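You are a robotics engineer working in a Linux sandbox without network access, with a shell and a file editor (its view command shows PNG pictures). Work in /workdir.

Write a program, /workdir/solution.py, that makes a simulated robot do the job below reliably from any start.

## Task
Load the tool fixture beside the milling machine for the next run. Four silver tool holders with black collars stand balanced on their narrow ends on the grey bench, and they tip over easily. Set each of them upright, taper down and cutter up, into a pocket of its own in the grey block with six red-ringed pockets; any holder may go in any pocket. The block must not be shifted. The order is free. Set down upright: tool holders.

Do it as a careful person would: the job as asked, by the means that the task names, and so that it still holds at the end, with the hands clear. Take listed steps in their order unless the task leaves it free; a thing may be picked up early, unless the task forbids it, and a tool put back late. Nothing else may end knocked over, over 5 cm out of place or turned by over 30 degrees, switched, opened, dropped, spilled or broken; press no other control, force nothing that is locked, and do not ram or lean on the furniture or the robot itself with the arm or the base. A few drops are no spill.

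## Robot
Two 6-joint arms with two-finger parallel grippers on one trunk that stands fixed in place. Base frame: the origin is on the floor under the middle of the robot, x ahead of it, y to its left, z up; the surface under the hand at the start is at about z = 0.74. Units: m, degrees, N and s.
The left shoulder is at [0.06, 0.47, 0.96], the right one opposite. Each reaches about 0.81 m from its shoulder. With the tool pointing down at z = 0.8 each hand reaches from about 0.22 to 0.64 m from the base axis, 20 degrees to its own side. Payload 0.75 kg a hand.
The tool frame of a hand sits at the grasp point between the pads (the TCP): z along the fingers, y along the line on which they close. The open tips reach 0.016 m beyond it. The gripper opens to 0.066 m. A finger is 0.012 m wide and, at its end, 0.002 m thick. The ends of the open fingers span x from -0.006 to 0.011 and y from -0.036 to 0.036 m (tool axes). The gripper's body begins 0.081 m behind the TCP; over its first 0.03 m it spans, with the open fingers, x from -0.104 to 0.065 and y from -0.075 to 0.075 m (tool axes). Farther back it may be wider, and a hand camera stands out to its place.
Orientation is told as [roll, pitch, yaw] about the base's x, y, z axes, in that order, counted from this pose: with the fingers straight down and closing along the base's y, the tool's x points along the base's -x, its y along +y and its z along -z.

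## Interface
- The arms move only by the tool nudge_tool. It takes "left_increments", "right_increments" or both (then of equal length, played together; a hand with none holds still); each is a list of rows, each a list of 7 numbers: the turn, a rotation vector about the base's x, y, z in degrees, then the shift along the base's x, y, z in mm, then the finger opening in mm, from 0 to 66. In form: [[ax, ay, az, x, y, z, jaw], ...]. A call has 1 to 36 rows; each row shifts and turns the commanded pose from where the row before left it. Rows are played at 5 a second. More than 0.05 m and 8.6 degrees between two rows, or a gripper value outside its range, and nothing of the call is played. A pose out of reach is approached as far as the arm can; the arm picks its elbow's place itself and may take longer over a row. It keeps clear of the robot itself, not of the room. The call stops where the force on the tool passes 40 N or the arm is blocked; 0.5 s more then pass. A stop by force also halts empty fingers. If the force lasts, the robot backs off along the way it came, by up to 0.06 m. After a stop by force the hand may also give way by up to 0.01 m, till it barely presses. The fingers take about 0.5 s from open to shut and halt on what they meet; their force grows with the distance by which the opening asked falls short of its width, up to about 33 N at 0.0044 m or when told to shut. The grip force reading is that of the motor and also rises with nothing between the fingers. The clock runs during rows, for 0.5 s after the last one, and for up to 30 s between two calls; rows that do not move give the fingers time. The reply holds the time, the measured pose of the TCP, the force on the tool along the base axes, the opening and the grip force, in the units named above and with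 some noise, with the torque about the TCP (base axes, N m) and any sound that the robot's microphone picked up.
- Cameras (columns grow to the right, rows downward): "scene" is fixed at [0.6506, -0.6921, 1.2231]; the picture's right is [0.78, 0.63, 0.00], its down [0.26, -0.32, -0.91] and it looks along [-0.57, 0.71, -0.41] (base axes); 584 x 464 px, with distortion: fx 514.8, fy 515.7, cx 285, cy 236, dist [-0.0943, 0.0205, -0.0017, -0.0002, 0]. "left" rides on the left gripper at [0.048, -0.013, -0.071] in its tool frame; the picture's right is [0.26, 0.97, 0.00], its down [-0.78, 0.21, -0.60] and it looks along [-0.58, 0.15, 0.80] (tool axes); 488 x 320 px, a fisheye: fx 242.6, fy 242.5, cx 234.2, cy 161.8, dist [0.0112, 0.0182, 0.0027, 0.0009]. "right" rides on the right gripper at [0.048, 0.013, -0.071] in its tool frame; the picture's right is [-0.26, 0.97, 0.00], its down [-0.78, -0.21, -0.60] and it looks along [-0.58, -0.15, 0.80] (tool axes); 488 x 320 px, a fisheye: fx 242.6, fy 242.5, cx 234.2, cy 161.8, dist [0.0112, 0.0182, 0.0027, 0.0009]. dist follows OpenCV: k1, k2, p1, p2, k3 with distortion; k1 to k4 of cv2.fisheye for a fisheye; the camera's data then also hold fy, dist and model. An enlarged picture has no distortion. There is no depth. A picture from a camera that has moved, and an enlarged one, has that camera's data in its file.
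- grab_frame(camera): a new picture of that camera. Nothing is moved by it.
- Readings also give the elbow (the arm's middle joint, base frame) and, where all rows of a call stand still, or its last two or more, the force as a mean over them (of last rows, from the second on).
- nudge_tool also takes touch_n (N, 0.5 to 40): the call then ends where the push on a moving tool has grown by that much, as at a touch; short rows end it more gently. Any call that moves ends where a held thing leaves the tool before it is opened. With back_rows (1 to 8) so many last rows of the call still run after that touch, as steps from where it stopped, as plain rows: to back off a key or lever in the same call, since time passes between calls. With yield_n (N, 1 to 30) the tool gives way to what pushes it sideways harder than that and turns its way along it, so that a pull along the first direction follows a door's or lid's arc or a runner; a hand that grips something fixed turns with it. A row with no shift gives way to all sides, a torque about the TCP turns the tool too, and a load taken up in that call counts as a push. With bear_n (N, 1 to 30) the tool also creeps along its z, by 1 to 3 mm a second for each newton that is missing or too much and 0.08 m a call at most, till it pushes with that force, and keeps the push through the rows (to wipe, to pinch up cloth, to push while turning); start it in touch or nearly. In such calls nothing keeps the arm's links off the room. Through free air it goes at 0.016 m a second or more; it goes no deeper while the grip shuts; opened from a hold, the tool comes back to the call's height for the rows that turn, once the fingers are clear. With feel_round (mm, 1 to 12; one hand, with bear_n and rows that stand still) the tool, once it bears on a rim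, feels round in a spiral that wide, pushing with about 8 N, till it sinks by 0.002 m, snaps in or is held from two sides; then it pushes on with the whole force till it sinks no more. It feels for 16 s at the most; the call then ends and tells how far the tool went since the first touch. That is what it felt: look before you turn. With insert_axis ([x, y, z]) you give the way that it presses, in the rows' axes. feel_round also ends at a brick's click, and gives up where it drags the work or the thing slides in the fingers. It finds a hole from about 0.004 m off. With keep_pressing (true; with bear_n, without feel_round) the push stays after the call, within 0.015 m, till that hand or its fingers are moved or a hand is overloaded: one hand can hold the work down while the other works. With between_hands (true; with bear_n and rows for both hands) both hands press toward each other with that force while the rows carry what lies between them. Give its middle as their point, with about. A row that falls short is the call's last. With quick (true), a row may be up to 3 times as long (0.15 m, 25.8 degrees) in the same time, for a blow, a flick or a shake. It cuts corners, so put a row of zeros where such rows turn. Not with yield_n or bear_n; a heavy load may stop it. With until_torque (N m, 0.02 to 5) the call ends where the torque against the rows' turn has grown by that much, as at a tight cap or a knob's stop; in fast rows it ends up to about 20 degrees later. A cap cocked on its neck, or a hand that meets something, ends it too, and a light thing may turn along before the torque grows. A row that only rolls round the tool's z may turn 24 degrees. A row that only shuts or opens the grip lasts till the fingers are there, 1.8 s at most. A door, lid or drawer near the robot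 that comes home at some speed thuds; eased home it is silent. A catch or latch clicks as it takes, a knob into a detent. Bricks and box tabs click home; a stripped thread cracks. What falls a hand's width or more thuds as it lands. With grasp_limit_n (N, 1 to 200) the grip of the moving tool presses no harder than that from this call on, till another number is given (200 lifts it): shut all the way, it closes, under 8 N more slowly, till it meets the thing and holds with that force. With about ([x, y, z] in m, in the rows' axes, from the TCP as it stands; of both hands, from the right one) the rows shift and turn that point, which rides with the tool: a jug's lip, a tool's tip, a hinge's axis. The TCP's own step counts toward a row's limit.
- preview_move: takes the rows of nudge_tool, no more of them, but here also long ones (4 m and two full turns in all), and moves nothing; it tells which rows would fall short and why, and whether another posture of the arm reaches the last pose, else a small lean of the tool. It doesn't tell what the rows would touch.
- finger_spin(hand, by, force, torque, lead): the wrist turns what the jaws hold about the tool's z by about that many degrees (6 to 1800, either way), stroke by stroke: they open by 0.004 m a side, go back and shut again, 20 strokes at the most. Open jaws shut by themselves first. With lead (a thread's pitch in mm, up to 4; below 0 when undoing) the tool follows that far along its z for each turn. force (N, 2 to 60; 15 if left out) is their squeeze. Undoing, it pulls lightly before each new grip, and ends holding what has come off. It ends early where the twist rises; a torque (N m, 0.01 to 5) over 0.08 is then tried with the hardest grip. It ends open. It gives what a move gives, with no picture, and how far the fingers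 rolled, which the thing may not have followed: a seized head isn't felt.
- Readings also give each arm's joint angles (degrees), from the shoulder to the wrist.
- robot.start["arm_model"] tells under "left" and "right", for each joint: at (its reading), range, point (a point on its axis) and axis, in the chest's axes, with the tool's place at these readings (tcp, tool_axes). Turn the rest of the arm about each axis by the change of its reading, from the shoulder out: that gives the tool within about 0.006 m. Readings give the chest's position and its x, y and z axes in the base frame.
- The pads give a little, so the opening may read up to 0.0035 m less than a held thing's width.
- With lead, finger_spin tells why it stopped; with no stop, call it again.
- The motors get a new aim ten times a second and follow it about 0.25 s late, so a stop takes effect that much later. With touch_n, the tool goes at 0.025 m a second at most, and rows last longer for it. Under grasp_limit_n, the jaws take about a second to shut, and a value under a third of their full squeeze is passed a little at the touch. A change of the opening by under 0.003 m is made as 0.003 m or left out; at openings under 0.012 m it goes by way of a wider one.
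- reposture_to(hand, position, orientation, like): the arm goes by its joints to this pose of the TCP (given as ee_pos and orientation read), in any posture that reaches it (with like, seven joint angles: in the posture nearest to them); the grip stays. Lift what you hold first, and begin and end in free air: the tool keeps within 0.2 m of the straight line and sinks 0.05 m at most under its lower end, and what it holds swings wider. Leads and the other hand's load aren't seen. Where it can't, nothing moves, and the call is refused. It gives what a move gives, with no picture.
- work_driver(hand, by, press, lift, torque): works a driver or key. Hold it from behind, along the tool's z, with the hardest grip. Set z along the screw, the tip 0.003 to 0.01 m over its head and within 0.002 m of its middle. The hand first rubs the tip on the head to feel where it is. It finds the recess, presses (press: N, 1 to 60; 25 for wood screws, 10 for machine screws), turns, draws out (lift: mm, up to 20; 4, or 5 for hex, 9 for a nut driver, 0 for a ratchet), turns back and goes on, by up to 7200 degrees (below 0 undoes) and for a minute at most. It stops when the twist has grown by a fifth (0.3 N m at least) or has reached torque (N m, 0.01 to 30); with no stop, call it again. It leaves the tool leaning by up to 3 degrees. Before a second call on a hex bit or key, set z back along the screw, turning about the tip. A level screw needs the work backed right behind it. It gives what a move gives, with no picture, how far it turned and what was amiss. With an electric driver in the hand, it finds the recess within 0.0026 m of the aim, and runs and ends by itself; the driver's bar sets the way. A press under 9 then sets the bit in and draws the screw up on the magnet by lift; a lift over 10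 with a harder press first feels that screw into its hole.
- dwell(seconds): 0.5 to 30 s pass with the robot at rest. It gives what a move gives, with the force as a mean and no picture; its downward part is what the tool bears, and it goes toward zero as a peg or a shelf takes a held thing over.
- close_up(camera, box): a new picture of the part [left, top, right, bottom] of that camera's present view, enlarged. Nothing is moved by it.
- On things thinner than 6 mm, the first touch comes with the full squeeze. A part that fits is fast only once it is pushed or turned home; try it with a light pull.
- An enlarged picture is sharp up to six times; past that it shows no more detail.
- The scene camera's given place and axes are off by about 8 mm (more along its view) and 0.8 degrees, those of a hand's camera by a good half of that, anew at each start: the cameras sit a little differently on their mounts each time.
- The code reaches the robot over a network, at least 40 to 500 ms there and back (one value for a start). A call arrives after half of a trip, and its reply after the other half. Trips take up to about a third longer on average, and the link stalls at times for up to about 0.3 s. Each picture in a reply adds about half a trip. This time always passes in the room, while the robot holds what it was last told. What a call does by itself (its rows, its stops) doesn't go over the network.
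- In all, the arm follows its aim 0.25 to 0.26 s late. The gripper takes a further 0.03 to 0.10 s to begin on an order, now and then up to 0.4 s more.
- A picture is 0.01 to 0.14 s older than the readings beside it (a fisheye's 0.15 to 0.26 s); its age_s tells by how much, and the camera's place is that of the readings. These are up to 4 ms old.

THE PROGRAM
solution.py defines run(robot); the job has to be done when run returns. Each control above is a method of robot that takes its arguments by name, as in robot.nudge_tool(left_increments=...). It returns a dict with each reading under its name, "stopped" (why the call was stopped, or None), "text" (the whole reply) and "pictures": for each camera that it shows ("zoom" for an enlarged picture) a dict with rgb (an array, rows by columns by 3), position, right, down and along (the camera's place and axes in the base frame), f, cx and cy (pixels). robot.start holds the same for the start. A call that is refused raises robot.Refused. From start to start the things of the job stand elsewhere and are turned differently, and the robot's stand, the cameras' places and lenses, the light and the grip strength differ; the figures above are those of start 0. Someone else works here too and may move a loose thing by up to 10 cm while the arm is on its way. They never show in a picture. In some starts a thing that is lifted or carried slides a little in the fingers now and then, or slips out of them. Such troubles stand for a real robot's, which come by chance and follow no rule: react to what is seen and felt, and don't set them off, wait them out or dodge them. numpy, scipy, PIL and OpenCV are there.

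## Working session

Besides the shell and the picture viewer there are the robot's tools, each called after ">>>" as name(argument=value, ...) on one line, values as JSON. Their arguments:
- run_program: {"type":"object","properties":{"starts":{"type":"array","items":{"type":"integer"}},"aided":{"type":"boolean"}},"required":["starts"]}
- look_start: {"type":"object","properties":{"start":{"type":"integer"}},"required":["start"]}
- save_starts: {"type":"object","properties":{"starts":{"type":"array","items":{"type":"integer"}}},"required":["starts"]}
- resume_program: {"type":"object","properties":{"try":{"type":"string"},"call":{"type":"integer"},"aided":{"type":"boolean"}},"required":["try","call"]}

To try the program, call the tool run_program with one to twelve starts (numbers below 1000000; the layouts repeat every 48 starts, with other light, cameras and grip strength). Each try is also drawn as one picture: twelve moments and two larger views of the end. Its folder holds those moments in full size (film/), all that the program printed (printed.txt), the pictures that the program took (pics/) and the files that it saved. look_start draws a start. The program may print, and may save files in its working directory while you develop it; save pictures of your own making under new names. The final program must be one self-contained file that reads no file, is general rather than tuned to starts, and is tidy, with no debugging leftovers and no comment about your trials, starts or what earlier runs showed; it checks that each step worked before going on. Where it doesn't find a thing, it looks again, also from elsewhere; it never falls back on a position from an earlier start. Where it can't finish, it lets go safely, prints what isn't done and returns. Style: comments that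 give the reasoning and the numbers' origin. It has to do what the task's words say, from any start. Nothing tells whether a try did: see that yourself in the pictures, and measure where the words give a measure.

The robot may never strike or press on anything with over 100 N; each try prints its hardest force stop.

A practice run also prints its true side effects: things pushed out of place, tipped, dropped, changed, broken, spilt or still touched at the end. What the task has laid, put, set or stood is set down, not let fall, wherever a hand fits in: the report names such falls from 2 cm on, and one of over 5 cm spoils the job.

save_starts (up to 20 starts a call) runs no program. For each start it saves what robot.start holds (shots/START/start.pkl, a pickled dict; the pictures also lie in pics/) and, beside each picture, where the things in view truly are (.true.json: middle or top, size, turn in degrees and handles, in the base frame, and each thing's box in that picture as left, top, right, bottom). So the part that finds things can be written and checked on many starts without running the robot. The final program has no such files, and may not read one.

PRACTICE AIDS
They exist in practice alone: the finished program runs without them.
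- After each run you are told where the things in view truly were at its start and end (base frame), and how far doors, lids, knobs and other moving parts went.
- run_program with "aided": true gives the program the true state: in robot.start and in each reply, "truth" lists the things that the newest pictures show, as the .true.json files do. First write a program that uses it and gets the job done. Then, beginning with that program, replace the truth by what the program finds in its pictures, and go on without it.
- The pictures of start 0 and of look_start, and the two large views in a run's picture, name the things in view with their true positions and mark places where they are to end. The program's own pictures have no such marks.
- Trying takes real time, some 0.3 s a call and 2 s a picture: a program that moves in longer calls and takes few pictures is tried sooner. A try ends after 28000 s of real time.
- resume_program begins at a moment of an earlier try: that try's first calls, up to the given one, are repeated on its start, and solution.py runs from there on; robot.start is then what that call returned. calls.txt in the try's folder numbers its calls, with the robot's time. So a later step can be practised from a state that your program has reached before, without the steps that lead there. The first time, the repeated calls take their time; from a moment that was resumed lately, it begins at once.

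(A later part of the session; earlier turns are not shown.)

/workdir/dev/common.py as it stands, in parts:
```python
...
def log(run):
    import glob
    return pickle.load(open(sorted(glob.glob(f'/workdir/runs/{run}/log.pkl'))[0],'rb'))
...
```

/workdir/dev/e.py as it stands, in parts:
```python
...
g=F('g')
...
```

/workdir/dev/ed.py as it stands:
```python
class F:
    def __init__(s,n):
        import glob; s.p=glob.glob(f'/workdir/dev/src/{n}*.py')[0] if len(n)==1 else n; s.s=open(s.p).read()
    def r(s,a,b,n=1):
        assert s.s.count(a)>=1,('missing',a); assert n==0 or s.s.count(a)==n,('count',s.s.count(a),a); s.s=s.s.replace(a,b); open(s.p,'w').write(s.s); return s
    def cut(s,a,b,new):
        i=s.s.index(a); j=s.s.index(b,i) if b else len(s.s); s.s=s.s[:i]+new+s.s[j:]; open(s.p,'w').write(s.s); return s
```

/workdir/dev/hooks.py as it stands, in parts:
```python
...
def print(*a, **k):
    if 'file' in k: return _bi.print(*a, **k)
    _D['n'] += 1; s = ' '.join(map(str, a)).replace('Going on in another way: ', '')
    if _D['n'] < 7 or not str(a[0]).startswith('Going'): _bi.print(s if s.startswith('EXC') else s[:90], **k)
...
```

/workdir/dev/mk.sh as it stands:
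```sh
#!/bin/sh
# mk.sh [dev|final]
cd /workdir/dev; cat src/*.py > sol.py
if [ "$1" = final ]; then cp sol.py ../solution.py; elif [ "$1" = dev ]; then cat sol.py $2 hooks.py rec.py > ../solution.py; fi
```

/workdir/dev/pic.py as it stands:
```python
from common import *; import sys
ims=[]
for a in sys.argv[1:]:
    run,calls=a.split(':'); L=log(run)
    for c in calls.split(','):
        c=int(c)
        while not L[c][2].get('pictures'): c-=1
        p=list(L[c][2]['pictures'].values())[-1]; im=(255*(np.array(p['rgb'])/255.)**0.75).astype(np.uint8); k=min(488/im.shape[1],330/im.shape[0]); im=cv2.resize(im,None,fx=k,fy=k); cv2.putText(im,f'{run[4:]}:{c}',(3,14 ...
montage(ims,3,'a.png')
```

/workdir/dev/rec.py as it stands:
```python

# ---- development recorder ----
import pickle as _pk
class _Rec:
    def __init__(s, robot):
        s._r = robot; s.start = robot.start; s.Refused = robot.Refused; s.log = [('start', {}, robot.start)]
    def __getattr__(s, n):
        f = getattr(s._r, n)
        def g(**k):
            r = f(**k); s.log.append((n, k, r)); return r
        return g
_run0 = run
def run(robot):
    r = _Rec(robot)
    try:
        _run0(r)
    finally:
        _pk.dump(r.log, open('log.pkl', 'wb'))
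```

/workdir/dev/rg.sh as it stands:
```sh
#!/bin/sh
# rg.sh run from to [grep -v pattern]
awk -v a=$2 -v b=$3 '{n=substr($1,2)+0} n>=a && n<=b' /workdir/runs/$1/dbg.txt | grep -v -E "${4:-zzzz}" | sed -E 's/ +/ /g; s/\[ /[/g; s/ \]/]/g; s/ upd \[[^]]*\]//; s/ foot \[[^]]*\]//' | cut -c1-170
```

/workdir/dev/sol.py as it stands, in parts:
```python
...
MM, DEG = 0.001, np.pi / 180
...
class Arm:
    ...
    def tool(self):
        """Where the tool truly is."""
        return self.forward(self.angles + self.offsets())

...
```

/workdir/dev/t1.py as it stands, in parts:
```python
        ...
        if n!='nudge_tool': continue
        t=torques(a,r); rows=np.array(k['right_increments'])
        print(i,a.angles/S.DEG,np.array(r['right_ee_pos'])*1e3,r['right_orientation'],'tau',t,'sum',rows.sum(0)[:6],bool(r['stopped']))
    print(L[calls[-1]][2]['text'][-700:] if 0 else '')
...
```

>>> run_program(starts=[8,12,19,20,23,24,28,29,32,34], aided=true)

```text
start 8: the program ran to its end; ended at 376 s after 213 calls; force stops 0; side effects: none; picture: runs/016_start8/film.png
truly, at the start (base frame, m): tool holder middle [0.446, 0.106, 0.821], turned -87.0 degrees; tool holder rack middle [0.368, -0.155, 0.775], turned 45.0 degrees; tool holder middle [0.394, -0.363, 0.821], turned 136.0 degrees; tool holder middle [0.278, 0.208, 0.821], turned 143.0 degrees; tool holder middle [0.477, 0.267, 0.821], turned -89.0 degrees; aluminium blank middle [0.6, -0.453, 0.758], turned -91.0 degrees
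truly, at the end (base frame, m): tool holder middle [0.294, -0.13, 0.825], turned -144.0 degrees; tool holder rack middle [0.368, -0.155, 0.775], turned 45.0 degrees; tool holder middle [0.392, -0.23, 0.825], turned -176.0 degrees; tool holder middle [0.442, -0.18, 0.825], turned 144.0 degrees; tool holder middle [0.344, -0.081, 0.825], turned 164.0 degrees; vice jaw middle [0.404, -0.68, 0.806], slid to 0.0 (shut 0.0, open 0.008); vice screw middle [0.427, -0.68, 0.789], turned to -0.0 degrees (shut 0.0, open -720.0); fixture pallet middle [0.37, -0.68, 0.774], turned -90.0 degrees; hand brush middle [0.252, -0.875, 0.779], turned -90.0 degrees; fixture pallet middle [0.644, 0.589, 1.309], turned -90.0 degrees; sanding block middle [0.45, -0.86, 0.755], turned -78.0 degrees
truly, parts that move: vice jaw slides from 0 (shut) to 8 (open) mm: 0 at the start, 0 to 0 on the way, 0 at the end; vice screw turns from 0 (shut) to -720 (open) degrees: -0 at the start, -0 to -0 on the way, -0 at the end; rack clear button slides from 0 (shut) to 3 (open) mm: -0 at the start, -0 to -0 on the way, -0 at the end
All holders sit upright in their pockets.

start 12: the program ran to its end; ended at 382 s after 237 calls; force stops 0; side effects: none; picture: runs/016_start12/film.png
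truly, at the start (base frame, m): tool holder middle [0.437, 0.086, 0.821], turned 100.0 degrees; tool holder rack middle [0.381, -0.265, 0.775], turned 77.0 degrees; tool holder middle [0.422, -0.446, 0.821], turned -178.0 degrees; tool holder middle [0.233, -0.056, 0.821], turned -32.0 degrees; tool holder middle [0.254, 0.11, 0.821], turned 78.0 degrees; aluminium blank middle [0.6, -0.553, 0.758], turned -91.0 degrees; parts tray middle [0.6, -0.61, 0.751], turned -90.0 degrees; aluminium blank middle [0.6, -0.665, 0.758], turned -89.0 degrees
truly, at the end (base frame, m): tool holder middle [0.442, -0.314, 0.825], turned 136.0 degrees; tool holder rack middle [0.381, -0.265, 0.775], turned 77.0 degrees; tool holder middle [0.457, -0.246, 0.825], turned -172.0 degrees; tool holder middle [0.321, -0.215, 0.825], turned -25.0 degrees; tool holder middle [0.305, -0.284, 0.825], turned 88.0 degrees; fixture pallet middle [0.644, 0.489, 1.309], turned -90.0 degrees; aluminium blank middle [0.644, 0.489, 1.351], turned -90.0 degrees
truly, parts that move: vice screw turns from 0 (shut) to -720 (open) degrees: -0 at the start, -0 to -0 on the way, -0 at the end; rack clear button slides from 0 (shut) to 3 (open) mm: -0 at the start, -0 to -0 on the way, -0 at the end; rack count button slides from 0 (shut) to 3 (open) mm: -0 at the start, -0 to -0 on the way, -0 at the end
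the left arm was stopped: stopped in row 7 (left hand): the held thing left the tool; the 
the left arm was stopped: stopped in row 9 (left hand): the held thing left the tool; the 
All holders sit upright in their pockets.

start 19: the program ran to its end; ended at 1035 s after 322 calls; force stops 0; side effects: holder tipped; holder on the floor; holder was dropped, not set down; picture: runs/016_start19/film.png
truly, at the start (base frame, m): tool holder middle [0.43, -0.027, 0.821], turned -115.0 degrees; tool holder rack middle [0.43, -0.18, 0.775], turned 0.0 degrees; tool holder middle [0.473, -0.343, 0.821], turned -74.0 degrees; tool holder middle [0.278, -0.01, 0.821], turned 47.0 degrees; tool holder middle [0.463, 0.155, 0.821], turned 71.0 degrees
truly, at the end (base frame, m): tool holder middle [0.465, -0.11, 0.825], turned -177.0 degrees; tool holder rack middle [0.43, -0.18, 0.775], turned 0.0 degrees; tool holder middle [0.465, -0.25, 0.825], turned -65.0 degrees; tool holder middle [0.395, -0.18, 0.825], turned 23.0 degrees
truly, parts that move: vice jaw slides from 0 (shut) to 8 (open) mm: 0 at the start, 0 to 0 on the way, 0 at the end; vice screw turns from 0 (shut) to -720 (open) degrees: -0 at the start, -0 to -0 on the way, -0 at the end; rack clear button slides from 0 (shut) to 3 (open) mm: -0 at the start, -0 to -0 on the way, -0 at the end
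the right arm was stopped: stopped in row 6 (right hand): the held thing left the tool; th
a holder has slipped out of the fingers.
a holder isn't where it was.
Not done: 1 of the 4 holders aren't in a pocket.

start 20: the program ran to its end; ended at 726 s after 259 calls; force stops 0; side effects: holder tipped; holder is still touched; holder was dropped, not set down; picture: runs/016_start20/film.png
truly, at the start (base frame, m): tool holder middle [0.333, -0.006, 0.821], turned -1.0 degrees; tool holder rack middle [0.352, -0.279, 0.775], turned 65.0 degrees; tool holder middle [0.413, -0.471, 0.821], turned 30.0 degrees; tool holder middle [0.262, 0.107, 0.821], turned 79.0 degrees; tool holder middle [0.39, 0.194, 0.821], turned -169.0 degrees
truly, at the end (base frame, m): tool holder middle [0.194, -0.031, 0.762], turned -9.0 degrees; tool holder rack middle [0.352, -0.28, 0.775], turned 65.0 degrees; tool holder middle [0.43, -0.278, 0.825], turned 58.0 degrees; tool holder middle [0.304, -0.218, 0.825], turned -24.0 degrees; tool holder middle [0.4, -0.341, 0.825], turned -157.0 degrees
truly, parts that move: vice screw turns from 0 (shut) to -720 (open) degrees: -0 at the start, -0 to -0 on the way, -0 at the end; vice jaw slides from 0 (shut) to 8 (open) mm: 0 at the start, 0 to 0 on the way, 0 at the end; rack clear button slides from 0 (shut) to 3 (open) mm: -0 at the start, -0 to -0 on the way, -0 at the end
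the right arm was stopped: stopped in row 7 (right hand): the held thing left the tool; th
a holder has slipped out of the fingers.
the right arm was stopped: stopped in row 8 (right hand): the held thing left the tool; th
a holder has slipped out of the fingers.
Not done: 1 of the 4 holders aren't in a pocket.

start 23: the program ran to its end; ended at 439 s after 237 calls; force stops 0; side effects: none; picture: runs/016_start23/film.png
truly, at the start (base frame, m): tool holder middle [0.499, 0.169, 0.821], turned -82.0 degrees; tool holder rack middle [0.394, -0.174, 0.775], turned -103.0 degrees; tool holder middle [0.385, -0.363, 0.821], turned 66.0 degrees; tool holder middle [0.413, 0.049, 0.821], turned 175.0 degrees; tool holder middle [0.353, 0.23, 0.821], turned -32.0 degrees
truly, at the end (base frame, m): tool holder middle [0.334, -0.125, 0.825], turned -173.0 degrees; tool holder rack middle [0.394, -0.174, 0.775], turned -103.0 degrees; tool holder middle [0.455, -0.223, 0.825], turned 68.0 degrees; tool holder middle [0.318, -0.193, 0.825], turned 146.0 degrees; tool holder middle [0.47, -0.155, 0.825], turned -32.0 degrees; vice jaw middle [0.454, -0.73, 0.806], slid to 0.0 (shut 0.0, open 0.008)
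truly, parts that move: vice jaw slides from 0 (shut) to 8 (open) mm: 0 at the start, 0 to 0 on the way, 0 at the end; vice screw turns from 0 (shut) to -720 (open) degrees: -0 at the start, -0 to -0 on the way, -0 at the end; rack clear button slides from 0 (shut) to 3 (open) mm: -0 at the start, -0 to -0 on the way, -0 at the end
the right arm was stopped: stopped in row 8 (right hand): the held thing left the tool; th
All holders sit upright in their pockets.

start 24: the program ran to its end; ended at 377 s after 261 calls; force stops 0; side effects: none; picture: runs/016_start24/film.png
truly, at the start (base frame, m): tool holder middle [0.37, 0.034, 0.821], turned -90.0 degrees; tool holder rack middle [0.39, -0.274, 0.775], turned -143.0 degrees; tool holder middle [0.431, -0.497, 0.821], turned -46.0 degrees; tool holder middle [0.269, 0.091, 0.821], turned -58.0 degrees; tool holder middle [0.413, 0.255, 0.821], turned -57.0 degrees; aluminium blank middle [0.6, -0.553, 0.758], turned -91.0 degrees; parts tray middle [0.6, -0.61, 0.751], turned -90.0 degrees; aluminium blank middle [0.6, -0.665, 0.758], turned -89.0 degrees
truly, at the end (base frame, m): tool holder middle [0.461, -0.308, 0.825], turned 173.0 degrees; tool holder rack middle [0.39, -0.274, 0.775], turned -143.0 degrees; tool holder middle [0.319, -0.239, 0.825], turned -63.0 degrees; tool holder middle [0.405, -0.351, 0.825], turned -79.0 degrees; tool holder middle [0.375, -0.197, 0.825], turned -113.0 degrees; fixture pallet middle [0.644, 0.489, 1.309], turned -90.0 degrees; aluminium blank middle [0.644, 0.489, 1.351], turned -90.0 degrees
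truly, parts that move: vice screw turns from 0 (shut) to -720 (open) degrees: -0 at the start, -0 to -0 on the way, -0 at the end; rack clear button slides from 0 (shut) to 3 (open) mm: -0 at the start, -0 to -0 on the way, -0 at the end; rack count button slides from 0 (shut) to 3 (open) mm: -0 at the start, -0 to -0 on the way, -0 at the end; vice jaw slides from 0 (shut) to 8 (open) mm: 0 at the start, 0 to 0 on the way, 0 at the end
the right arm was stopped: stopped in row 8 (right hand): the held thing left the tool; th
the right arm was stopped: stopped in row 7 (right hand): the held thing left the tool; th
All holders sit upright in their pockets.

start 28: the program ran to its end; ended at 359 s after 210 calls; force stops 0; side effects: none; picture: runs/016_start28/film.png
truly, at the start (base frame, m): tool holder middle [0.473, 0.076, 0.821], turned -108.0 degrees; tool holder rack middle [0.442, -0.158, 0.775], turned -169.0 degrees; tool holder middle [0.457, -0.395, 0.821], turned 164.0 degrees; tool holder middle [0.299, 0.048, 0.821], turned 121.0 degrees; tool holder middle [0.404, 0.152, 0.821], turned -167.0 degrees
truly, at the end (base frame, m): tool holder middle [0.395, -0.096, 0.825], turned -134.0 degrees; tool holder rack middle [0.442, -0.158, 0.775], turned -169.0 degrees; tool holder middle [0.421, -0.233, 0.825], turned 176.0 degrees; tool holder middle [0.477, -0.151, 0.825], turned 93.0 degrees; tool holder middle [0.49, -0.22, 0.825], turned -101.0 degrees
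truly, parts that move: rack clear button slides from 0 (shut) to 3 (open) mm: -0 at the start, -0 to -0 on the way, -0 at the end; vice jaw slides from 0 (shut) to 8 (open) mm: 0 at the start, 0 to 0 on the way, 0 at the end; vice screw turns from 0 (shut) to -720 (open) degrees: -0 at the start, -0 to -0 on the way, -0 at the end
All holders sit upright in their pockets.

start 29: the program ran to its end; ended at 452 s after 272 calls; force stops 0; side effects: none; picture: runs/016_start29/film.png
truly, at the start (base frame, m): tool holder middle [0.522, 0.202, 0.821], turned -164.0 degrees; tool holder rack middle [0.456, -0.242, 0.775], turned 98.0 degrees; tool holder middle [0.445, -0.441, 0.821], turned -69.0 degrees; tool holder middle [0.336, 0.053, 0.821], turned 98.0 degrees; tool holder middle [0.339, 0.216, 0.821], turned 113.0 degrees
truly, at the end (base frame, m): tool holder middle [0.392, -0.286, 0.825], turned 155.0 degrees; tool holder rack middle [0.456, -0.242, 0.775], turned 98.0 degrees; tool holder middle [0.382, -0.217, 0.825], turned -50.0 degrees; tool holder middle [0.531, -0.267, 0.825], turned -1.0 degrees; tool holder middle [0.451, -0.207, 0.825], turned -11.0 degrees; vice jaw middle [0.454, -0.73, 0.806], slid to 0.0 (shut 0.0, open 0.008)
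truly, parts that move: vice jaw slides from 0 (shut) to 8 (open) mm: 0 at the start, 0 to 0 on the way, 0 at the end; vice screw turns from 0 (shut) to -720 (open) degrees: -0 at the start, -0 to -0 on the way, -0 at the end; rack clear button slides from 0 (shut) to 3 (open) mm: -0 at the start, -0 to -0 on the way, -0 at the end
the right arm was stopped: stopped in row 8 (right hand): the held thing left the tool; th
a holder has slipped out of the fingers.
All holders sit upright in their pockets.

start 32: the program ran to its end; ended at 399 s after 210 calls; force stops 0; side effects: none; picture: runs/016_start32/film.png
truly, at the start (base frame, m): tool holder middle [0.489, 0.018, 0.821], turned 4.0 degrees; tool holder rack middle [0.396, -0.205, 0.775], turned -122.0 degrees; tool holder middle [0.424, -0.438, 0.821], turned -151.0 degrees; tool holder middle [0.323, 0.076, 0.821], turned -46.0 degrees; tool holder middle [0.472, 0.3, 0.821], turned -127.0 degrees
truly, at the end (base frame, m): tool holder middle [0.355, -0.139, 0.825], turned -6.0 degrees; tool holder rack middle [0.396, -0.205, 0.775], turned -122.0 degrees; tool holder middle [0.318, -0.198, 0.825], turned -110.0 degrees; tool holder middle [0.474, -0.212, 0.825], turned -48.0 degrees; tool holder middle [0.437, -0.271, 0.825], turned -142.0 degrees; vice jaw middle [0.454, -0.73, 0.806], slid to 0.0 (shut 0.0, open 0.008)
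truly, parts that move: vice screw turns from 0 (shut) to -720 (open) degrees: -0 at the start, -0 to -0 on the way, -0 at the end; rack clear button slides from 0 (shut) to 3 (open) mm: -0 at the start, -0 to -0 on the way, -0 at the end; vice jaw slides from 0 (shut) to 8 (open) mm: 0 at the start, 0 to 0 on the way, 0 at the end
All holders sit upright in their pockets.

start 34: the program ran to its end; ended at 1223 s after 433 calls; force stops 0; side effects: holder tipped; picture: runs/016_start34/film.png
truly, at the start (base frame, m): tool holder middle [0.451, 0.04, 0.821], turned -174.0 degrees; tool holder rack middle [0.385, -0.15, 0.775], turned -73.0 degrees; tool holder middle [0.396, -0.352, 0.821], turned -147.0 degrees; tool holder middle [0.361, 0.128, 0.821], turned 118.0 degrees; tool holder middle [0.232, 0.176, 0.821], turned 172.0 degrees
truly, at the end (base frame, m): tool holder middle [0.443, -0.097, 0.825], turned -118.0 degrees; tool holder rack middle [0.385, -0.15, 0.775], turned -73.0 degrees; tool holder middle [0.395, -0.184, 0.825], turned -118.0 degrees; tool holder middle [0.308, -0.137, 0.825], turned -77.0 degrees; tool holder middle [0.526, 0.555, 0.763], turned 30.0 degrees; vice jaw middle [0.404, -0.73, 0.806], slid to 0.0 (shut 0.0, open 0.008); vice screw middle [0.427, -0.73, 0.789], turned to -0.0 degrees (shut 0.0, open -720.0); fixture pallet middle [0.37, -0.73, 0.774], turned -90.0 degrees
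truly, parts that move: vice jaw slides from 0 (shut) to 8 (open) mm: 0 at the start, 0 to 0 on the way, 0 at the end; vice screw turns from 0 (shut) to -720 (open) degrees: -0 at the start, -0 to -0 on the way, -0 at the end; rack clear button slides from 0 (shut) to 3 (open) mm: -0 at the start, -0 to -0 on the way, -0 at the end
the right arm was stopped: stopped in row 11 (right hand): the held thing left the tool; t
a holder has slipped out of the fingers.
a holder isn't where it was.
the right arm was stopped: stopped in row 9 (right hand): the held thing left the tool; th
a holder has slipped out of the fingers.
the right arm was stopped: stopped in row 7 (right hand): the held thing left the tool; th
Not done: 1 of the 4 holders aren't in a pocket.
```

```bash
cd /workdir/dev; export OMP_NUM_THREADS=1 OPENBLAS_NUM_THREADS=1; cat > sl.py <<'E'
from common import *; import sys,glob,os
np.set_printoptions(precision=0,suppress=True,linewidth=200)
for d in sorted(sum((glob.glob(f'/workdir/runs/{a}') for a in sys.argv[1:]),[])):
    run=d.split('/')[-1]
    if not os.path.exists(d+'/log.pkl'): continue
    L=log(run); prev=L[0][2]; g={}; ng=0
    for i,(n,k,r) in enumerate(L):
        if n!='nudge_tool': continue
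        s=[x for x in ('left','right') if x+'_increments' in k][0]; rows=np.array(k[s+'_increments'])
        if rows[-1,6]==0 and rows[0,6]>20: g=dict(r); ng+=1
        w0,w1=prev[s+'_gripper_width'],r[s+'_gripper_width']
        if r['stopped'] and 'left the tool' in r['stopped'] or (rows[:,6].max()==0 and w0-w1>0.004):
            p=np.array(r[s+'_ee_pos']); T=None
            for n2,k2,r2 in L[i+1:i+5]:
                H=[x for x in r2.get('truth') or [] if x['name']=='tool holder']
                if H and n2!='nudge_tool':
                    x=min(H,key=lambda x:np.linalg.norm(x['centre'][:2]-p[:2])); 
                    if T is None or np.linalg.norm(x['centre'][:2]-p[:2])<np.linalg.norm(T['centre'][:2]-p[:2]): T=x
            o=r[s+'_orientation']
            print(run,i,s[0],'#',ng,(r['stopped'] or '')[11:17],'/',len(rows),'dt %.1f'%(r['clock']-g['clock']),'d',(p-g[s+'_ee_pos'])*1e3,'tilt %.0f'%-o[1],'N %.0f'%g[s+'_grasp_force'],'w %.1f'%(w1*1e3),T and ('z %.0f tilt %d'%((T['foot_top_z'][0]-.74)*1e3,T['tilt'])))
        prev=r
E
python3 sl.py '00[5-9]*' '01[0-6]*'
```

```text
Traceback (most recent call last):
  File "/workdir/dev/sl.py", line 20, in <module>
    print(run,i,s[0],'#',ng,(r['stopped'] or '')[11:17],'/',len(rows),'dt %.1f'%(r['clock']-g['clock']),'d',(p-g[s+'_ee_pos'])*1e3,'tilt %.0f'%-o[1],'N %.0f'%g[s+'_grasp_force'],'w %.1f'%(w1*1e3),T and ('z %.0f tilt %d'%((T['foot_top_z'][0]-.74)*1e3,T['tilt'])))
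                                                                                            ~^^^^^^^^^
KeyError: 'clock'
```

```bash
cd /workdir/dev; export OMP_NUM_THREADS=1 OPENBLAS_NUM_THREADS=1; sed -i "s/        if r\['stopped'\] and 'left the tool' in r\['stopped'\] or (rows\[:,6\].max()==0 and w0-w1>0.004):/        if g and (r['stopped'] and 'left the tool' in r['stopped'] or (rows[:,6].max()==0 and w0-w1>0.004)):/" sl.py; python3 sl.py '00[5-9]*' '01[0-6]*'
```

```text
009_start1 59 r # 2 row 5  / 11 dt 2.3 d [ 1.  1. 46.] tilt 37 N 20 w 0.9 z 0 tilt 1
009_start10 134 l # 4 row 6  / 11 dt 2.3 d [ 3. -0. 49.] tilt 48 N 33 w 0.0 z -20 tilt 98
009_start20 97 r # 3 row 6  / 11 dt 3.2 d [-0.  0. 46.] tilt 11 N 25 w 9.4 z 3 tilt 1
009_start29 31 r # 1 row 8  / 13 dt 3.1 d [ 0.  2. 68.] tilt 26 N 25 w 0.0 z 0 tilt 0
011_start1 27 r # 1  / 11 dt 3.0 d [ 1. -1. 84.] tilt 2 N 20 w 9.7 None
011_start3 93 r # 1 row 3  / 3 dt 70.0 d [ -4. -81.  37.] tilt 3 N 32 w 18.2 None
012_start10 42 r # 1  / 3 dt 13.3 d [ 8. 13. 87.] tilt 30 N 32 w 0.0 z 0 tilt 0
012_start10 61 r # 2 row 9  / 12 dt 3.3 d [-1. -1. 68.] tilt 13 N 32 w 9.6 z 13 tilt 1
012_start10 134 l # 4  / 3 dt 11.0 d [22.  2. 81.] tilt 32 N 32 w 0.0 z -11 tilt 98
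012_start3 40 r # 1  / 3 dt 12.0 d [ 10. -10. 109.] tilt 47 N 32 w 0.0 z -9 tilt 90
012_start3 61 r # 2 row 10 / 15 dt 3.3 d [ 2. -1. 52.] tilt 35 N 33 w 0.5 z 1 tilt 1
012_start3 127 l # 4  / 3 dt 11.4 d [-10.   6.  89.] tilt 42 N 33 w 0.0 z -9 tilt 90
012_start5 39 r # 1  / 3 dt 12.5 d [14.  0. 75.] tilt 4 N 30 w 0.0 None
012_start5 101 l # 3  / 3 dt 11.2 d [-11.  -9.  85.] tilt 36 N 31 w 0.0 z 0 tilt 90
012_start8 40 r # 1  / 3 dt 13.5 d [  7. -11.  87.] tilt 8 N 33 w 0.0 z -7 tilt 87
012_start8 176 l # 3  / 3 dt 12.3 d [ 11. -16.  80.] tilt 49 N 33 w 0.0 None
013_start0 40 r # 1  / 3 dt 14.4 d [-11.   7. 101.] tilt 39 N 32 w 0.0 z 0 tilt 0
013_start0 104 r # 3  / 3 dt 12.9 d [-11.  -5.  93.] tilt 18 N 33 w 0.0 z -16 tilt 98
013_start10 39 r # 1  / 3 dt 13.5 d [ 9. 14. 90.] tilt 30 N 33 w 0.0 z -3 tilt 90
013_start10 61 l # 2 row 7  / 12 dt 3.0 d [ 2.  1. 51.] tilt 47 N 32 w 5.6 z 10 tilt 1
013_start10 65 l # 2 row 7  / 11 dt 7.3 d [  4.   1. 108.] tilt 48 N 32 w 0.0 None
013_start10 85 l # 3 row 13 / 20 dt 4.3 d [  5.   2. 128.] tilt -22 N 32 w 0.0 None
013_start10 152 r # 5  / 3 dt 13.2 d [12.  4. 87.] tilt 36 N 33 w 0.0 z 0 tilt 0
013_start10 309 l # 9 row 6  / 10 dt 2.8 d [ 1.  3. 51.] tilt 30 N 33 w 0.3 None
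013_start2 39 r # 1  / 3 dt 13.5 d [-7. 11. 82.] tilt 15 N 29 w 0.0 None
013_start2 108 l # 3  / 3 dt 13.5 d [  3. -15.  90.] tilt 36 N 29 w 0.0 z 0 tilt 90
013_start2 126 l # 4 row 7  / 12 dt 3.8 d [ 1. -1. 47.] tilt 35 N 28 w 3.1 z 11 tilt 1
013_start3 39 r # 1  / 3 dt 11.9 d [ 11. -12. 109.] tilt 47 N 33 w 0.0 z -9 tilt 90
013_start3 104 r # 3  / 3 dt 11.3 d [-8.  5. 88.] tilt 13 N 33 w 0.0 z -74 tilt 153
013_start5 39 r # 1  / 3 dt 12.7 d [13.  0. 75.] tilt 4 N 30 w 0.0 None
013_start5 99 l # 3  / 3 dt 11.6 d [-10. -10.  85.] tilt 36 N 30 w 0.0 z -10 tilt 90
013_start7 43 r # 1  / 3 dt 14.1 d [  6.   9. 108.] tilt 37 N 33 w 0.0 z -3 tilt 90
013_start7 103 r # 3  / 3 dt 12.4 d [  4. -10.  85.] tilt 12 N 32 w 0.0 None
016_start12 143 l # 4 row 7  / 12 dt 3.0 d [ 1. -0. 47.] tilt 23 N 30 w 5.3 z 10 tilt 1
016_start12 179 l # 5 row 9  / 9 dt 10.6 d [-88. -85.  45.] tilt 26 N 30 w 5.5 z 0 tilt 0
016_start19 100 r # 3 row 6  / 12 dt 3.9 d [ 1.  4. 49.] tilt 25 N 27 w 0.0 None
016_start20 33 r # 1 row 7  / 12 dt 3.9 d [-0.  1. 55.] tilt 24 N 26 w 0.0 None
016_start20 87 r # 3 row 8  / 14 dt 4.2 d [-1. -1. 41.] tilt 32 N 25 w 0.0 None
016_start23 108 r # 3 row 8  / 12 dt 4.0 d [ 2. -1. 57.] tilt 12 N 33 w 10.3 z 0 tilt 0
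016_start24 180 r # 5 row 8  / 12 dt 3.0 d [-1. -1. 52.] tilt 13 N 33 w 9.5 z 4 tilt 1
016_start24 210 r # 6 row 7  / 11 dt 2.9 d [ 2. -2. 63.] tilt 14 N 32 w 9.5 z 14 tilt 1
016_start29 223 r # 6 row 8  / 12 dt 3.7 d [ 1.  4. 70.] tilt 26 N 25 w 0.0 None
016_start34 33 r # 1 row 11 / 14 dt 3.6 d [ 2.  1. 85.] tilt 45 N 32 w 0.0 None
016_start34 169 r # 4 row 9  / 13 dt 3.3 d [ 1.  3. 66.] tilt 26 N 32 w 0.0 None
016_start34 213 r # 5 row 7  / 12 dt 3.2 d [-1.  0. 51.] tilt 22 N 31 w 3.2 z 4 tilt 2
```

```bash
cd /workdir/dev; cat > e.py <<'E'
from ed import *
F('g').r('''        """Lifts a holder straight up till it clears the rack."""
''','''        """Lifts a holder straight up till it clears the rack. A stop takes effect a quarter
        of a second late, so a slow hand is still round a holder that has begun to slip."""
''').r("holder.arm.tool(), 12 * MM, load=1)","holder.arm.tool(), 4 * MM, load=1)")
E
python3 e.py; ./mk.sh dev; ./rg.sh 016_start20 33 100 "see|move|grip" | cut -c1-120
```

```text
[33] TROUBLE the right arm was stopped: stopped in row 7 (right hand): the held thing left the tool; the commanded pose 
[34] DROP [334.4 -3.9 914.5]
[34] TROUBLE a holder has slipped out of the fingers
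[37] SEARCH cpu 14
[41] ADMIT [187.5 -68.2 759.7] lean 92
[41] PICK h0 right swing/tilt/roll [0. 12. 0.] open 66 at [415.6 -471. 859.2] lean 0
[56] SITE (array([432.6, -276.9, 862.8]), 3, 27) wanted
[75] PICK h2 right swing/tilt/roll [0. 34. 0.] open 66 at [263.5 108.7 859.] lean 0
[87] TROUBLE the right arm was stopped: stopped in row 8 (right hand): the held thing left the tool; the commanded pose 
[88] DROP [266. 106.7 899.8]
[88] TROUBLE a holder has slipped out of the fingers
[91] SEARCH cpu 35
[93] ADMIT [262.1 101. 859.] lean 0
[93] PICK h3 right swing/tilt/roll [39.8 44. -0.] open 66 at [262.1 101. 859.] lean 0
```

>>> run_program(starts=[10,19,20,29,34,24], aided=true)

```text
start 10: the program ran to its end; ended at 295 s after 169 calls; force stops 0; side effects: none; picture: runs/017_start10/film.png
truly, at the start (base frame, m): tool holder middle [0.447, 0.21, 0.821], turned -138.0 degrees; tool holder rack middle [0.386, -0.106, 0.775], turned -73.0 degrees; tool holder middle [0.347, -0.3, 0.821], turned -53.0 degrees; tool holder middle [0.245, 0.177, 0.821], turned 54.0 degrees; tool holder middle [0.321, 0.096, 0.821], turned 161.0 degrees
truly, at the end (base frame, m): tool holder middle [0.309, -0.093, 0.825], turned 169.0 degrees; tool holder rack middle [0.386, -0.106, 0.775], turned -73.0 degrees; tool holder middle [0.329, -0.16, 0.825], turned -49.0 degrees; tool holder middle [0.376, -0.073, 0.825], turned 101.0 degrees; tool holder middle [0.463, -0.119, 0.825], turned 77.0 degrees; vice jaw middle [0.404, -0.73, 0.806], slid to 0.0 (shut 0.0, open 0.008); vice screw middle [0.427, -0.73, 0.789], turned to -0.0 degrees (shut 0.0, open -720.0); fixture pallet middle [0.37, -0.73, 0.774], turned -90.0 degrees
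truly, parts that move: vice jaw slides from 0 (shut) to 8 (open) mm: 0 at the start, 0 to 0 on the way, 0 at the end; vice screw turns from 0 (shut) to -720 (open) degrees: -0 at the start, -0 to -0 on the way, -0 at the end; rack clear button slides from 0 (shut) to 3 (open) mm: -0 at the start, -0 to -0 on the way, -0 at the end
All holders sit upright in their pockets.

start 19: the program ran to its end; ended at 1011 s after 295 calls; force stops 0; side effects: holder tipped; holder was dropped, not set down; picture: runs/017_start19/film.png
truly, at the start (base frame, m): tool holder middle [0.43, -0.027, 0.821], turned -115.0 degrees; tool holder rack middle [0.43, -0.18, 0.775], turned 0.0 degrees; tool holder middle [0.473, -0.343, 0.821], turned -74.0 degrees; tool holder middle [0.278, -0.01, 0.821], turned 47.0 degrees; tool holder middle [0.463, 0.155, 0.821], turned 71.0 degrees
truly, at the end (base frame, m): tool holder middle [0.465, -0.11, 0.825], turned -173.0 degrees; tool holder rack middle [0.43, -0.18, 0.775], turned 0.0 degrees; tool holder middle [0.465, -0.25, 0.825], turned -66.0 degrees; tool holder middle [0.126, -0.14, 0.068], turned -72.0 degrees; tool holder middle [0.395, -0.18, 0.825], turned 23.0 degrees
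truly, parts that move: vice screw turns from 0 (shut) to -720 (open) degrees: -0 at the start, -0 to -0 on the way, -0 at the end; rack clear button slides from 0 (shut) to 3 (open) mm: -0 at the start, -0 to -0 on the way, -0 at the end; vice jaw slides from 0 (shut) to 8 (open) mm: 0 at the start, 0 to 0 on the way, 0 at the end
the right arm was stopped: stopped in row 13 (right hand): the held thing left the tool; t
a holder has slipped out of the fingers.
Not done: 1 of the 4 holders aren't in a pocket.

start 20: the program ran to its end; ended at 439 s after 221 calls; force stops 0; side effects: none; picture: runs/017_start20/film.png
truly, at the start (base frame, m): tool holder middle [0.333, -0.006, 0.821], turned -1.0 degrees; tool holder rack middle [0.352, -0.279, 0.775], turned 65.0 degrees; tool holder middle [0.413, -0.471, 0.821], turned 30.0 degrees; tool holder middle [0.262, 0.107, 0.821], turned 79.0 degrees; tool holder middle [0.39, 0.194, 0.821], turned -169.0 degrees
truly, at the end (base frame, m): tool holder middle [0.43, -0.277, 0.825], turned -14.0 degrees; tool holder rack middle [0.352, -0.279, 0.775], turned 65.0 degrees; tool holder middle [0.304, -0.218, 0.825], turned 135.0 degrees; tool holder middle [0.4, -0.34, 0.825], turned 70.0 degrees; tool holder middle [0.274, -0.28, 0.825], turned 175.0 degrees
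truly, parts that move: vice screw turns from 0 (shut) to -720 (open) degrees: -0 at the start, -0 to -0 on the way, -0 at the end; rack clear button slides from 0 (shut) to 3 (open) mm: -0 at the start, -0 to -0 on the way, -0 at the end; vice jaw slides from 0 (shut) to 8 (open) mm: 0 at the start, 0 to 0 on the way, 0 at the end
the right arm was stopped: stopped in row 13 (right hand): the held thing left the tool; t
All holders sit upright in their pockets.

start 29: the program ran to its end; ended at 483 s after 270 calls; force stops 0; side effects: none; picture: runs/017_start29/film.png
truly, at the start (base frame, m): tool holder middle [0.522, 0.202, 0.821], turned -164.0 degrees; tool holder rack middle [0.456, -0.242, 0.775], turned 98.0 degrees; tool holder middle [0.445, -0.441, 0.821], turned -69.0 degrees; tool holder middle [0.336, 0.053, 0.821], turned 98.0 degrees; tool holder middle [0.339, 0.216, 0.821], turned 113.0 degrees
truly, at the end (base frame, m): tool holder middle [0.392, -0.286, 0.825], turned 113.0 degrees; tool holder rack middle [0.456, -0.242, 0.775], turned 98.0 degrees; tool holder middle [0.382, -0.217, 0.825], turned -49.0 degrees; tool holder middle [0.531, -0.267, 0.825], turned -4.0 degrees; tool holder middle [0.452, -0.207, 0.825], turned -4.0 degrees; vice jaw middle [0.454, -0.73, 0.806], slid to 0.0 (shut 0.0, open 0.008)
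truly, parts that move: vice jaw slides from 0 (shut) to 8 (open) mm: 0 at the start, 0 to 0 on the way, 0 at the end; vice screw turns from 0 (shut) to -720 (open) degrees: -0 at the start, -0 to -0 on the way, -0 at the end; rack clear button slides from 0 (shut) to 3 (open) mm: -0 at the start, -0 to -0 on the way, -0 at the end
the left arm was stopped: stopped in row 22 (left hand): the held thing left the tool; the
a holder has slipped out of the fingers.
All holders sit upright in their pockets.

start 34: the program ran to its end; ended at 493 s after 307 calls; force stops 0; side effects: none; picture: runs/017_start34/film.png
truly, at the start (base frame, m): tool holder middle [0.451, 0.04, 0.821], turned -174.0 degrees; tool holder rack middle [0.385, -0.15, 0.775], turned -73.0 degrees; tool holder middle [0.396, -0.352, 0.821], turned -147.0 degrees; tool holder middle [0.361, 0.128, 0.821], turned 118.0 degrees; tool holder middle [0.232, 0.176, 0.821], turned 172.0 degrees
truly, at the end (base frame, m): tool holder middle [0.462, -0.163, 0.825], turned -149.0 degrees; tool holder rack middle [0.385, -0.15, 0.775], turned -73.0 degrees; tool holder middle [0.328, -0.204, 0.825], turned -124.0 degrees; tool holder middle [0.375, -0.117, 0.825], turned -35.0 degrees; tool holder middle [0.308, -0.137, 0.825], turned 124.0 degrees; vice jaw middle [0.404, -0.73, 0.806], slid to 0.0 (shut 0.0, open 0.008); vice screw middle [0.427, -0.73, 0.789], turned to -0.0 degrees (shut 0.0, open -720.0); fixture pallet middle [0.37, -0.73, 0.774], turned -90.0 degrees
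truly, parts that move: vice jaw slides from 0 (shut) to 8 (open) mm: 0 at the start, 0 to 0 on the way, 0 at the end; vice screw turns from 0 (shut) to -720 (open) degrees: -0 at the start, -0 to -0 on the way, -0 at the end; rack clear button slides from 0 (shut) to 3 (open) mm: -0 at the start, -0 to -0 on the way, -0 at the end
All holders sit upright in their pockets.

start 24: the program ran to its end; ended at 335 s after 203 calls; force stops 0; side effects: none; picture: runs/017_start24/film.png
truly, at the start (base frame, m): tool holder middle [0.37, 0.034, 0.821], turned -90.0 degrees; tool holder rack middle [0.39, -0.274, 0.775], turned -143.0 degrees; tool holder middle [0.431, -0.497, 0.821], turned -46.0 degrees; tool holder middle [0.269, 0.091, 0.821], turned -58.0 degrees; tool holder middle [0.413, 0.255, 0.821], turned -57.0 degrees; aluminium blank middle [0.6, -0.553, 0.758], turned -91.0 degrees; parts tray middle [0.6, -0.61, 0.751], turned -90.0 degrees; aluminium blank middle [0.6, -0.665, 0.758], turned -89.0 degrees
truly, at the end (base frame, m): tool holder middle [0.461, -0.308, 0.825], turned 173.0 degrees; tool holder rack middle [0.39, -0.274, 0.775], turned -143.0 degrees; tool holder middle [0.319, -0.24, 0.825], turned -13.0 degrees; tool holder middle [0.405, -0.351, 0.825], turned -79.0 degrees; tool holder middle [0.375, -0.197, 0.825], turned -119.0 degrees; fixture pallet middle [0.644, 0.489, 1.309], turned -90.0 degrees; aluminium blank middle [0.644, 0.489, 1.351], turned -90.0 degrees
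truly, parts that move: vice screw turns from 0 (shut) to -720 (open) degrees: -0 at the start, -0 to -0 on the way, -0 at the end; rack clear button slides from 0 (shut) to 3 (open) mm: -0 at the start, -0 to -0 on the way, -0 at the end; rack count button slides from 0 (shut) to 3 (open) mm: -0 at the start, -0 to -0 on the way, -0 at the end; vice jaw slides from 0 (shut) to 8 (open) mm: 0 at the start, 0 to 0 on the way, 0 at the end
All holders sit upright in their pockets.
```

```bash
cd /workdir/dev; python3 sl.py '017*'; python3 - <<'E'
from common import *
L=log('017_start19')
for i,(n,k,r) in enumerate(L):
    if r.get('stopped'): print(i,r['text'][r['text'].index('right_ee_pos'):]); print(L[i-3][2]['right_ee_pos'],np.array(k['right_increments'])[:,5].round(1)); break
E
ls ../runs/017_start19 ../runs/017_start19/film; python3 pic.py 017_start19:94,96,98,99,100,101
```

```text
017_start19 100 r # 3 row 13 / 28 dt 5.1 d [ 1.  3. 40.] tilt 25 N 26 w 0.0 None
017_start20 65 r # 2 row 13 / 26 dt 5.5 d [ 0. -0. 40.] tilt 11 N 26 w 9.4 z 2 tilt 1
017_start29 153 l # 4 row 22 / 28 dt 6.6 d [ 1. -2. 78.] tilt 23 N 24 w 0.0 None
100 right_ee_pos: [0.2779, -0.0, 0.896]
right_orientation: [-2.0, -24.7, 77.8]
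right_wrist_force: [-1.8, -1.6, 0.5]
right_wrist_torque: [-0.01, -0.09, 0.01]
right_gripper_width: 0.0
right_grasp_force: 18.9
right_joint angles: [63.6, 22.2, 0.0, 95.1, 6.2, 38.4, -17.8]
right_elbow: [0.135, -0.319, 1.2151]
right joints allow a turn about the tool's z of: [190.0, -150.0]
chest position: [0.0001, 0.0, 0.9598]
chest axes: [[1.0, 0.0, 0.0], [0.0, 1.0, 0.0], [0.0, 0.0, 1.0]]
heard: thud
stopped in row 13 (right hand): the held thing left the tool; the commanded pose is now the measured one
[0.2772, -0.0034, 0.8557] [7.5 7.5 7.6 7.6 2.9 3.9 3.9 3.9 3.9 3.9 3.9 3.9 3.9 3.9 3.9 3.9 3.9 3.9
 3.9 3.9 3.9 3.9 3.9 3.9 3.9 2.6 1.3 0. ]
../runs/017_start19:
calls.txt
dbg.txt
film
film.png
log.pkl
pics
printed.txt
snaps.pkl
solution.py

../runs/017_start19/film:
00_0s.png
01_40s.png
02_88s.png
03_114s.png
04_157s.png
05_219s.png
06_328s.png
07_469s.png
08_660s.png
09_774s.png
10_901s.png
11_1011s.png
```

View /workdir/dev/a.png

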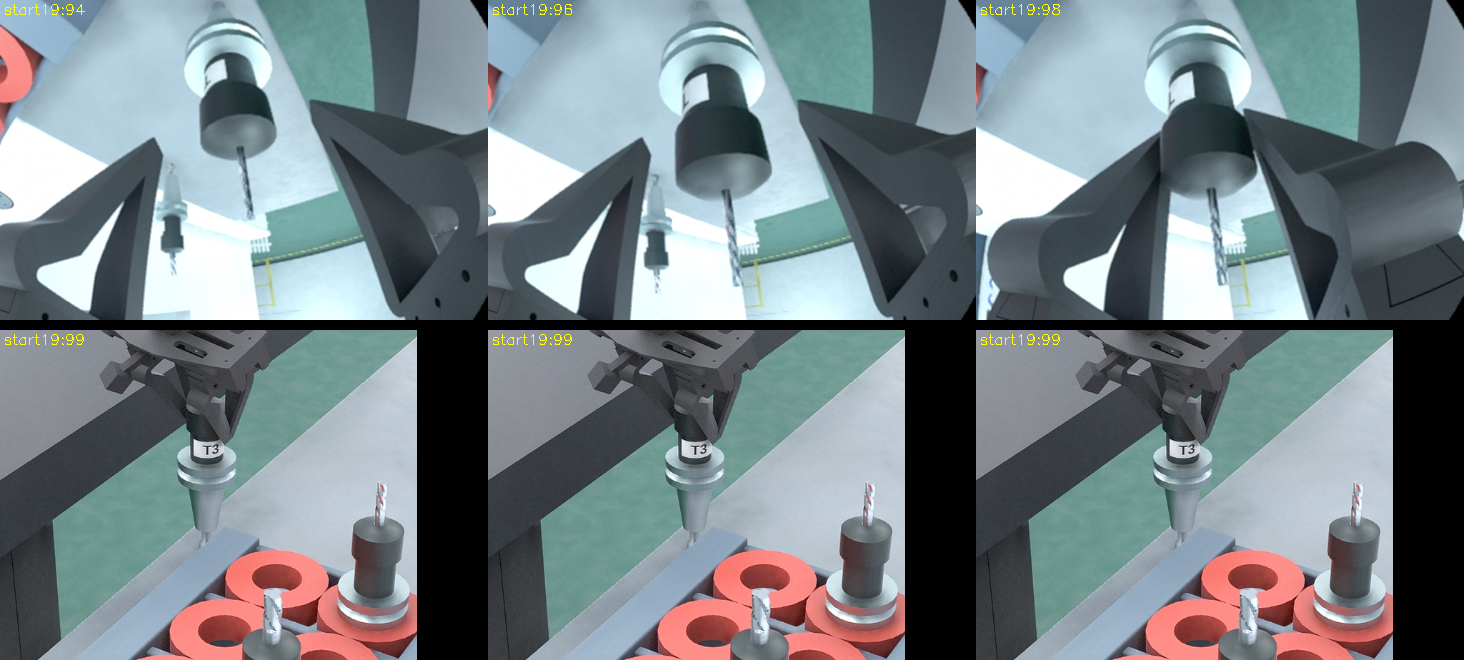

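```bash
cd /workdir/dev; export OMP_NUM_THREADS=1; cat > sl2.py <<'E'
from common import *; import sys,glob,os
np.set_printoptions(precision=0,suppress=True,linewidth=200)
for d in sorted(sum((glob.glob(f'/workdir/runs/{a}') for a in sys.argv[1:]),[])):
    run=d.split('/')[-1]
    if not os.path.exists(d+'/log.pkl'): continue
    L=log(run); gi=None
    H=lambda r:[x for x in r.get('truth') or [] if x['name']=='tool holder']
    for i,(n,k,r) in enumerate(L):
        if n!='nudge_tool': continue
        s=[x for x in ('left','right') if x+'_increments' in k][0]; rows=np.array(k[s+'_increments'])
        if rows[-1,6]==0 and rows[0,6]>20: gi=i
        if gi and r['stopped'] and 'left the tool' in r['stopped']:
            g=L[gi][2]; p=np.array(g[s+'_ee_pos']); yaw=np.radians(g[s+'_orientation'][2]); u=np.array([[np.cos(yaw),np.sin(yaw),0],[-np.sin(yaw),np.cos(yaw),0],[0,0,1]])
            B=H(L[gi+1][2])
            if not B: continue
            b=min(B,key=lambda x:np.linalg.norm(x['centre'][:2]-p[:2])); a=None
            before=[np.array(x['centre']) for j in range(gi+3) for x in H(L[j][2]) if np.linalg.norm(np.array(x['centre'])-b['centre'])>0.03]
            for j in range(i+1,min(i+25,len(L))):
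                c=[x for x in H(L[j][2]) if all(np.linalg.norm(x['centre']-q)>0.004 for q in before)]
                if c and L[j][0]!='nudge_tool': a=c[0]; break
            print(run,i,'tilt %.0f'%-g[s+'_orientation'][1],'hand',u@(r[s+'_ee_pos']-p)*1e3,'w0 %.1f w %.1f'%(g[s+'_gripper_width']*1e3,r[s+'_gripper_width']*1e3),'N',g[s+'_grasp_force'],r[s+'_grasp_force'],'thud'*('thud' in r['text']),a and (u@(np.array(a['centre'])-b['centre'])*1e3,a['tilt'],round(a['yaw']-b['yaw'])))
E
python3 sl2.py '009*' '01[1-7]*' | sed 's/array//; s/  */ /g'
```

```text
009_start1 59 tilt 36 hand [ 1. 0. 46.] w0 31.7 w 0.9 N 20.1 19.9 (([-4., 0., 0.]), 1, 0)
009_start10 134 tilt 48 hand [ 3. 0. 49.] w0 31.0 w 0.0 N 32.8 26.3 thud None
009_start20 97 tilt 11 hand [-0. 0. 46.] w0 31.0 w 9.4 N 25.3 26.2 (([-4., 0., 3.]), 1, 4)
009_start29 31 tilt 25 hand [ 2. 1. 68.] w0 31.0 w 0.0 N 25.1 18.5 (([0., 1., 0.]), 0, -3)
011_start3 93 tilt 3 hand [ 68. -44. 37.] w0 31.0 w 18.2 N 32.3 0.0 None
012_start10 61 tilt 13 hand [-1. -0. 68.] w0 31.3 w 9.6 N 32.5 33.0 (([-2., 0., 13.]), 1, 7)
012_start3 61 tilt 35 hand [ 0. -2. 52.] w0 31.2 w 0.5 N 32.7 33.3 (([-6., -2., 2.]), 1, 0)
013_start10 61 tilt 47 hand [ 2. 1. 51.] w0 31.0 w 5.6 N 32.0 33.1 (([ 2., 0., 10.]), 1, -2)
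013_start10 65 tilt 47 hand [ 4. 1. 108.] w0 31.0 w 0.0 N 32.0 24.1 (([ 25., -126., -58.]), 90, -37)
013_start10 85 tilt -23 hand [ 5. -2. 128.] w0 31.0 w 0.0 N 32.3 24.4 (([56., 29., 0.]), 90, 2)
013_start10 309 tilt 31 hand [-3. 0. 51.] w0 31.0 w 0.3 N 32.8 33.6 (([-2., -2., 0.]), 0, -7)
013_start2 126 tilt 35 hand [ 1. -1. 47.] w0 30.9 w 3.1 N 27.8 28.9 (([-3., -1., 11.]), 1, -4)
016_start12 143 tilt 24 hand [ 1. 0. 47.] w0 31.5 w 5.3 N 30.1 31.2 (([-4., 1., 10.]), 1, 3)
016_start12 179 tilt 25 hand [ 79. -93. 45.] w0 31.0 w 5.5 N 30.3 31.1 (([ 78., -96., 0.]), 0, 27)
016_start19 100 tilt 24 hand [ 4. 0. 49.] w0 31.2 w 0.0 N 27.1 19.9 thud (([-548., 304., -798.]), 90, -39)
016_start20 33 tilt 23 hand [ 1. 0. 55.] w0 31.4 w 0.0 N 25.5 18.3 (([-67., 125., -59.]), 93, -8)
016_start20 87 tilt 33 hand [-1. 0. 41.] w0 31.0 w 0.0 N 25.4 23.9 (([-7., 2., 0.]), 0, 0)
016_start23 108 tilt 11 hand [ 2. -2. 57.] w0 31.2 w 10.3 N 33.1 0.1 (([-3., 0., 0.]), 0, 8)
016_start24 180 tilt 13 hand [-1. -1. 52.] w0 31.1 w 9.5 N 32.8 32.9 (([-4., -0., 4.]), 1, -4)
016_start24 210 tilt 14 hand [ 3. 0. 63.] w0 31.3 w 9.5 N 32.2 33.4 (([ 1., 1., 14.]), 1, -4)
016_start29 223 tilt 25 hand [ 4. 1. 70.] w0 31.3 w 0.0 N 24.7 18.0 (([-0., -1., 0.]), 0, 2)
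016_start34 33 tilt 44 hand [ 2. -1. 85.] w0 30.5 w 0.0 N 32.5 25.6 (([ -3., 114., -58.]), 90, 105)
016_start34 169 tilt 24 hand [ 3. -0. 66.] w0 31.3 w 0.0 N 32.0 24.8 (([ 1., -3., 0.]), 0, 4)
016_start34 213 tilt 22 hand [-0. 1. 51.] w0 31.3 w 3.2 N 30.8 33.2 (([-5., -3., 5.]), 2, 0)
017_start19 100 tilt 24 hand [ 3. 0. 40.] w0 31.2 w 0.0 N 26.5 18.9 thud (([-160., 121., -753.]), 91, -119)
017_start20 65 tilt 11 hand [ 0. -0. 40.] w0 31.2 w 9.4 N 26.0 26.0 (([-4., 0., 3.]), 1, 1)
017_start29 153 tilt 22 hand [ 3. -1. 78.] w0 31.7 w 0.0 N 24.4 19.3 (([ 3., -0., 0.]), 0, -5)
```

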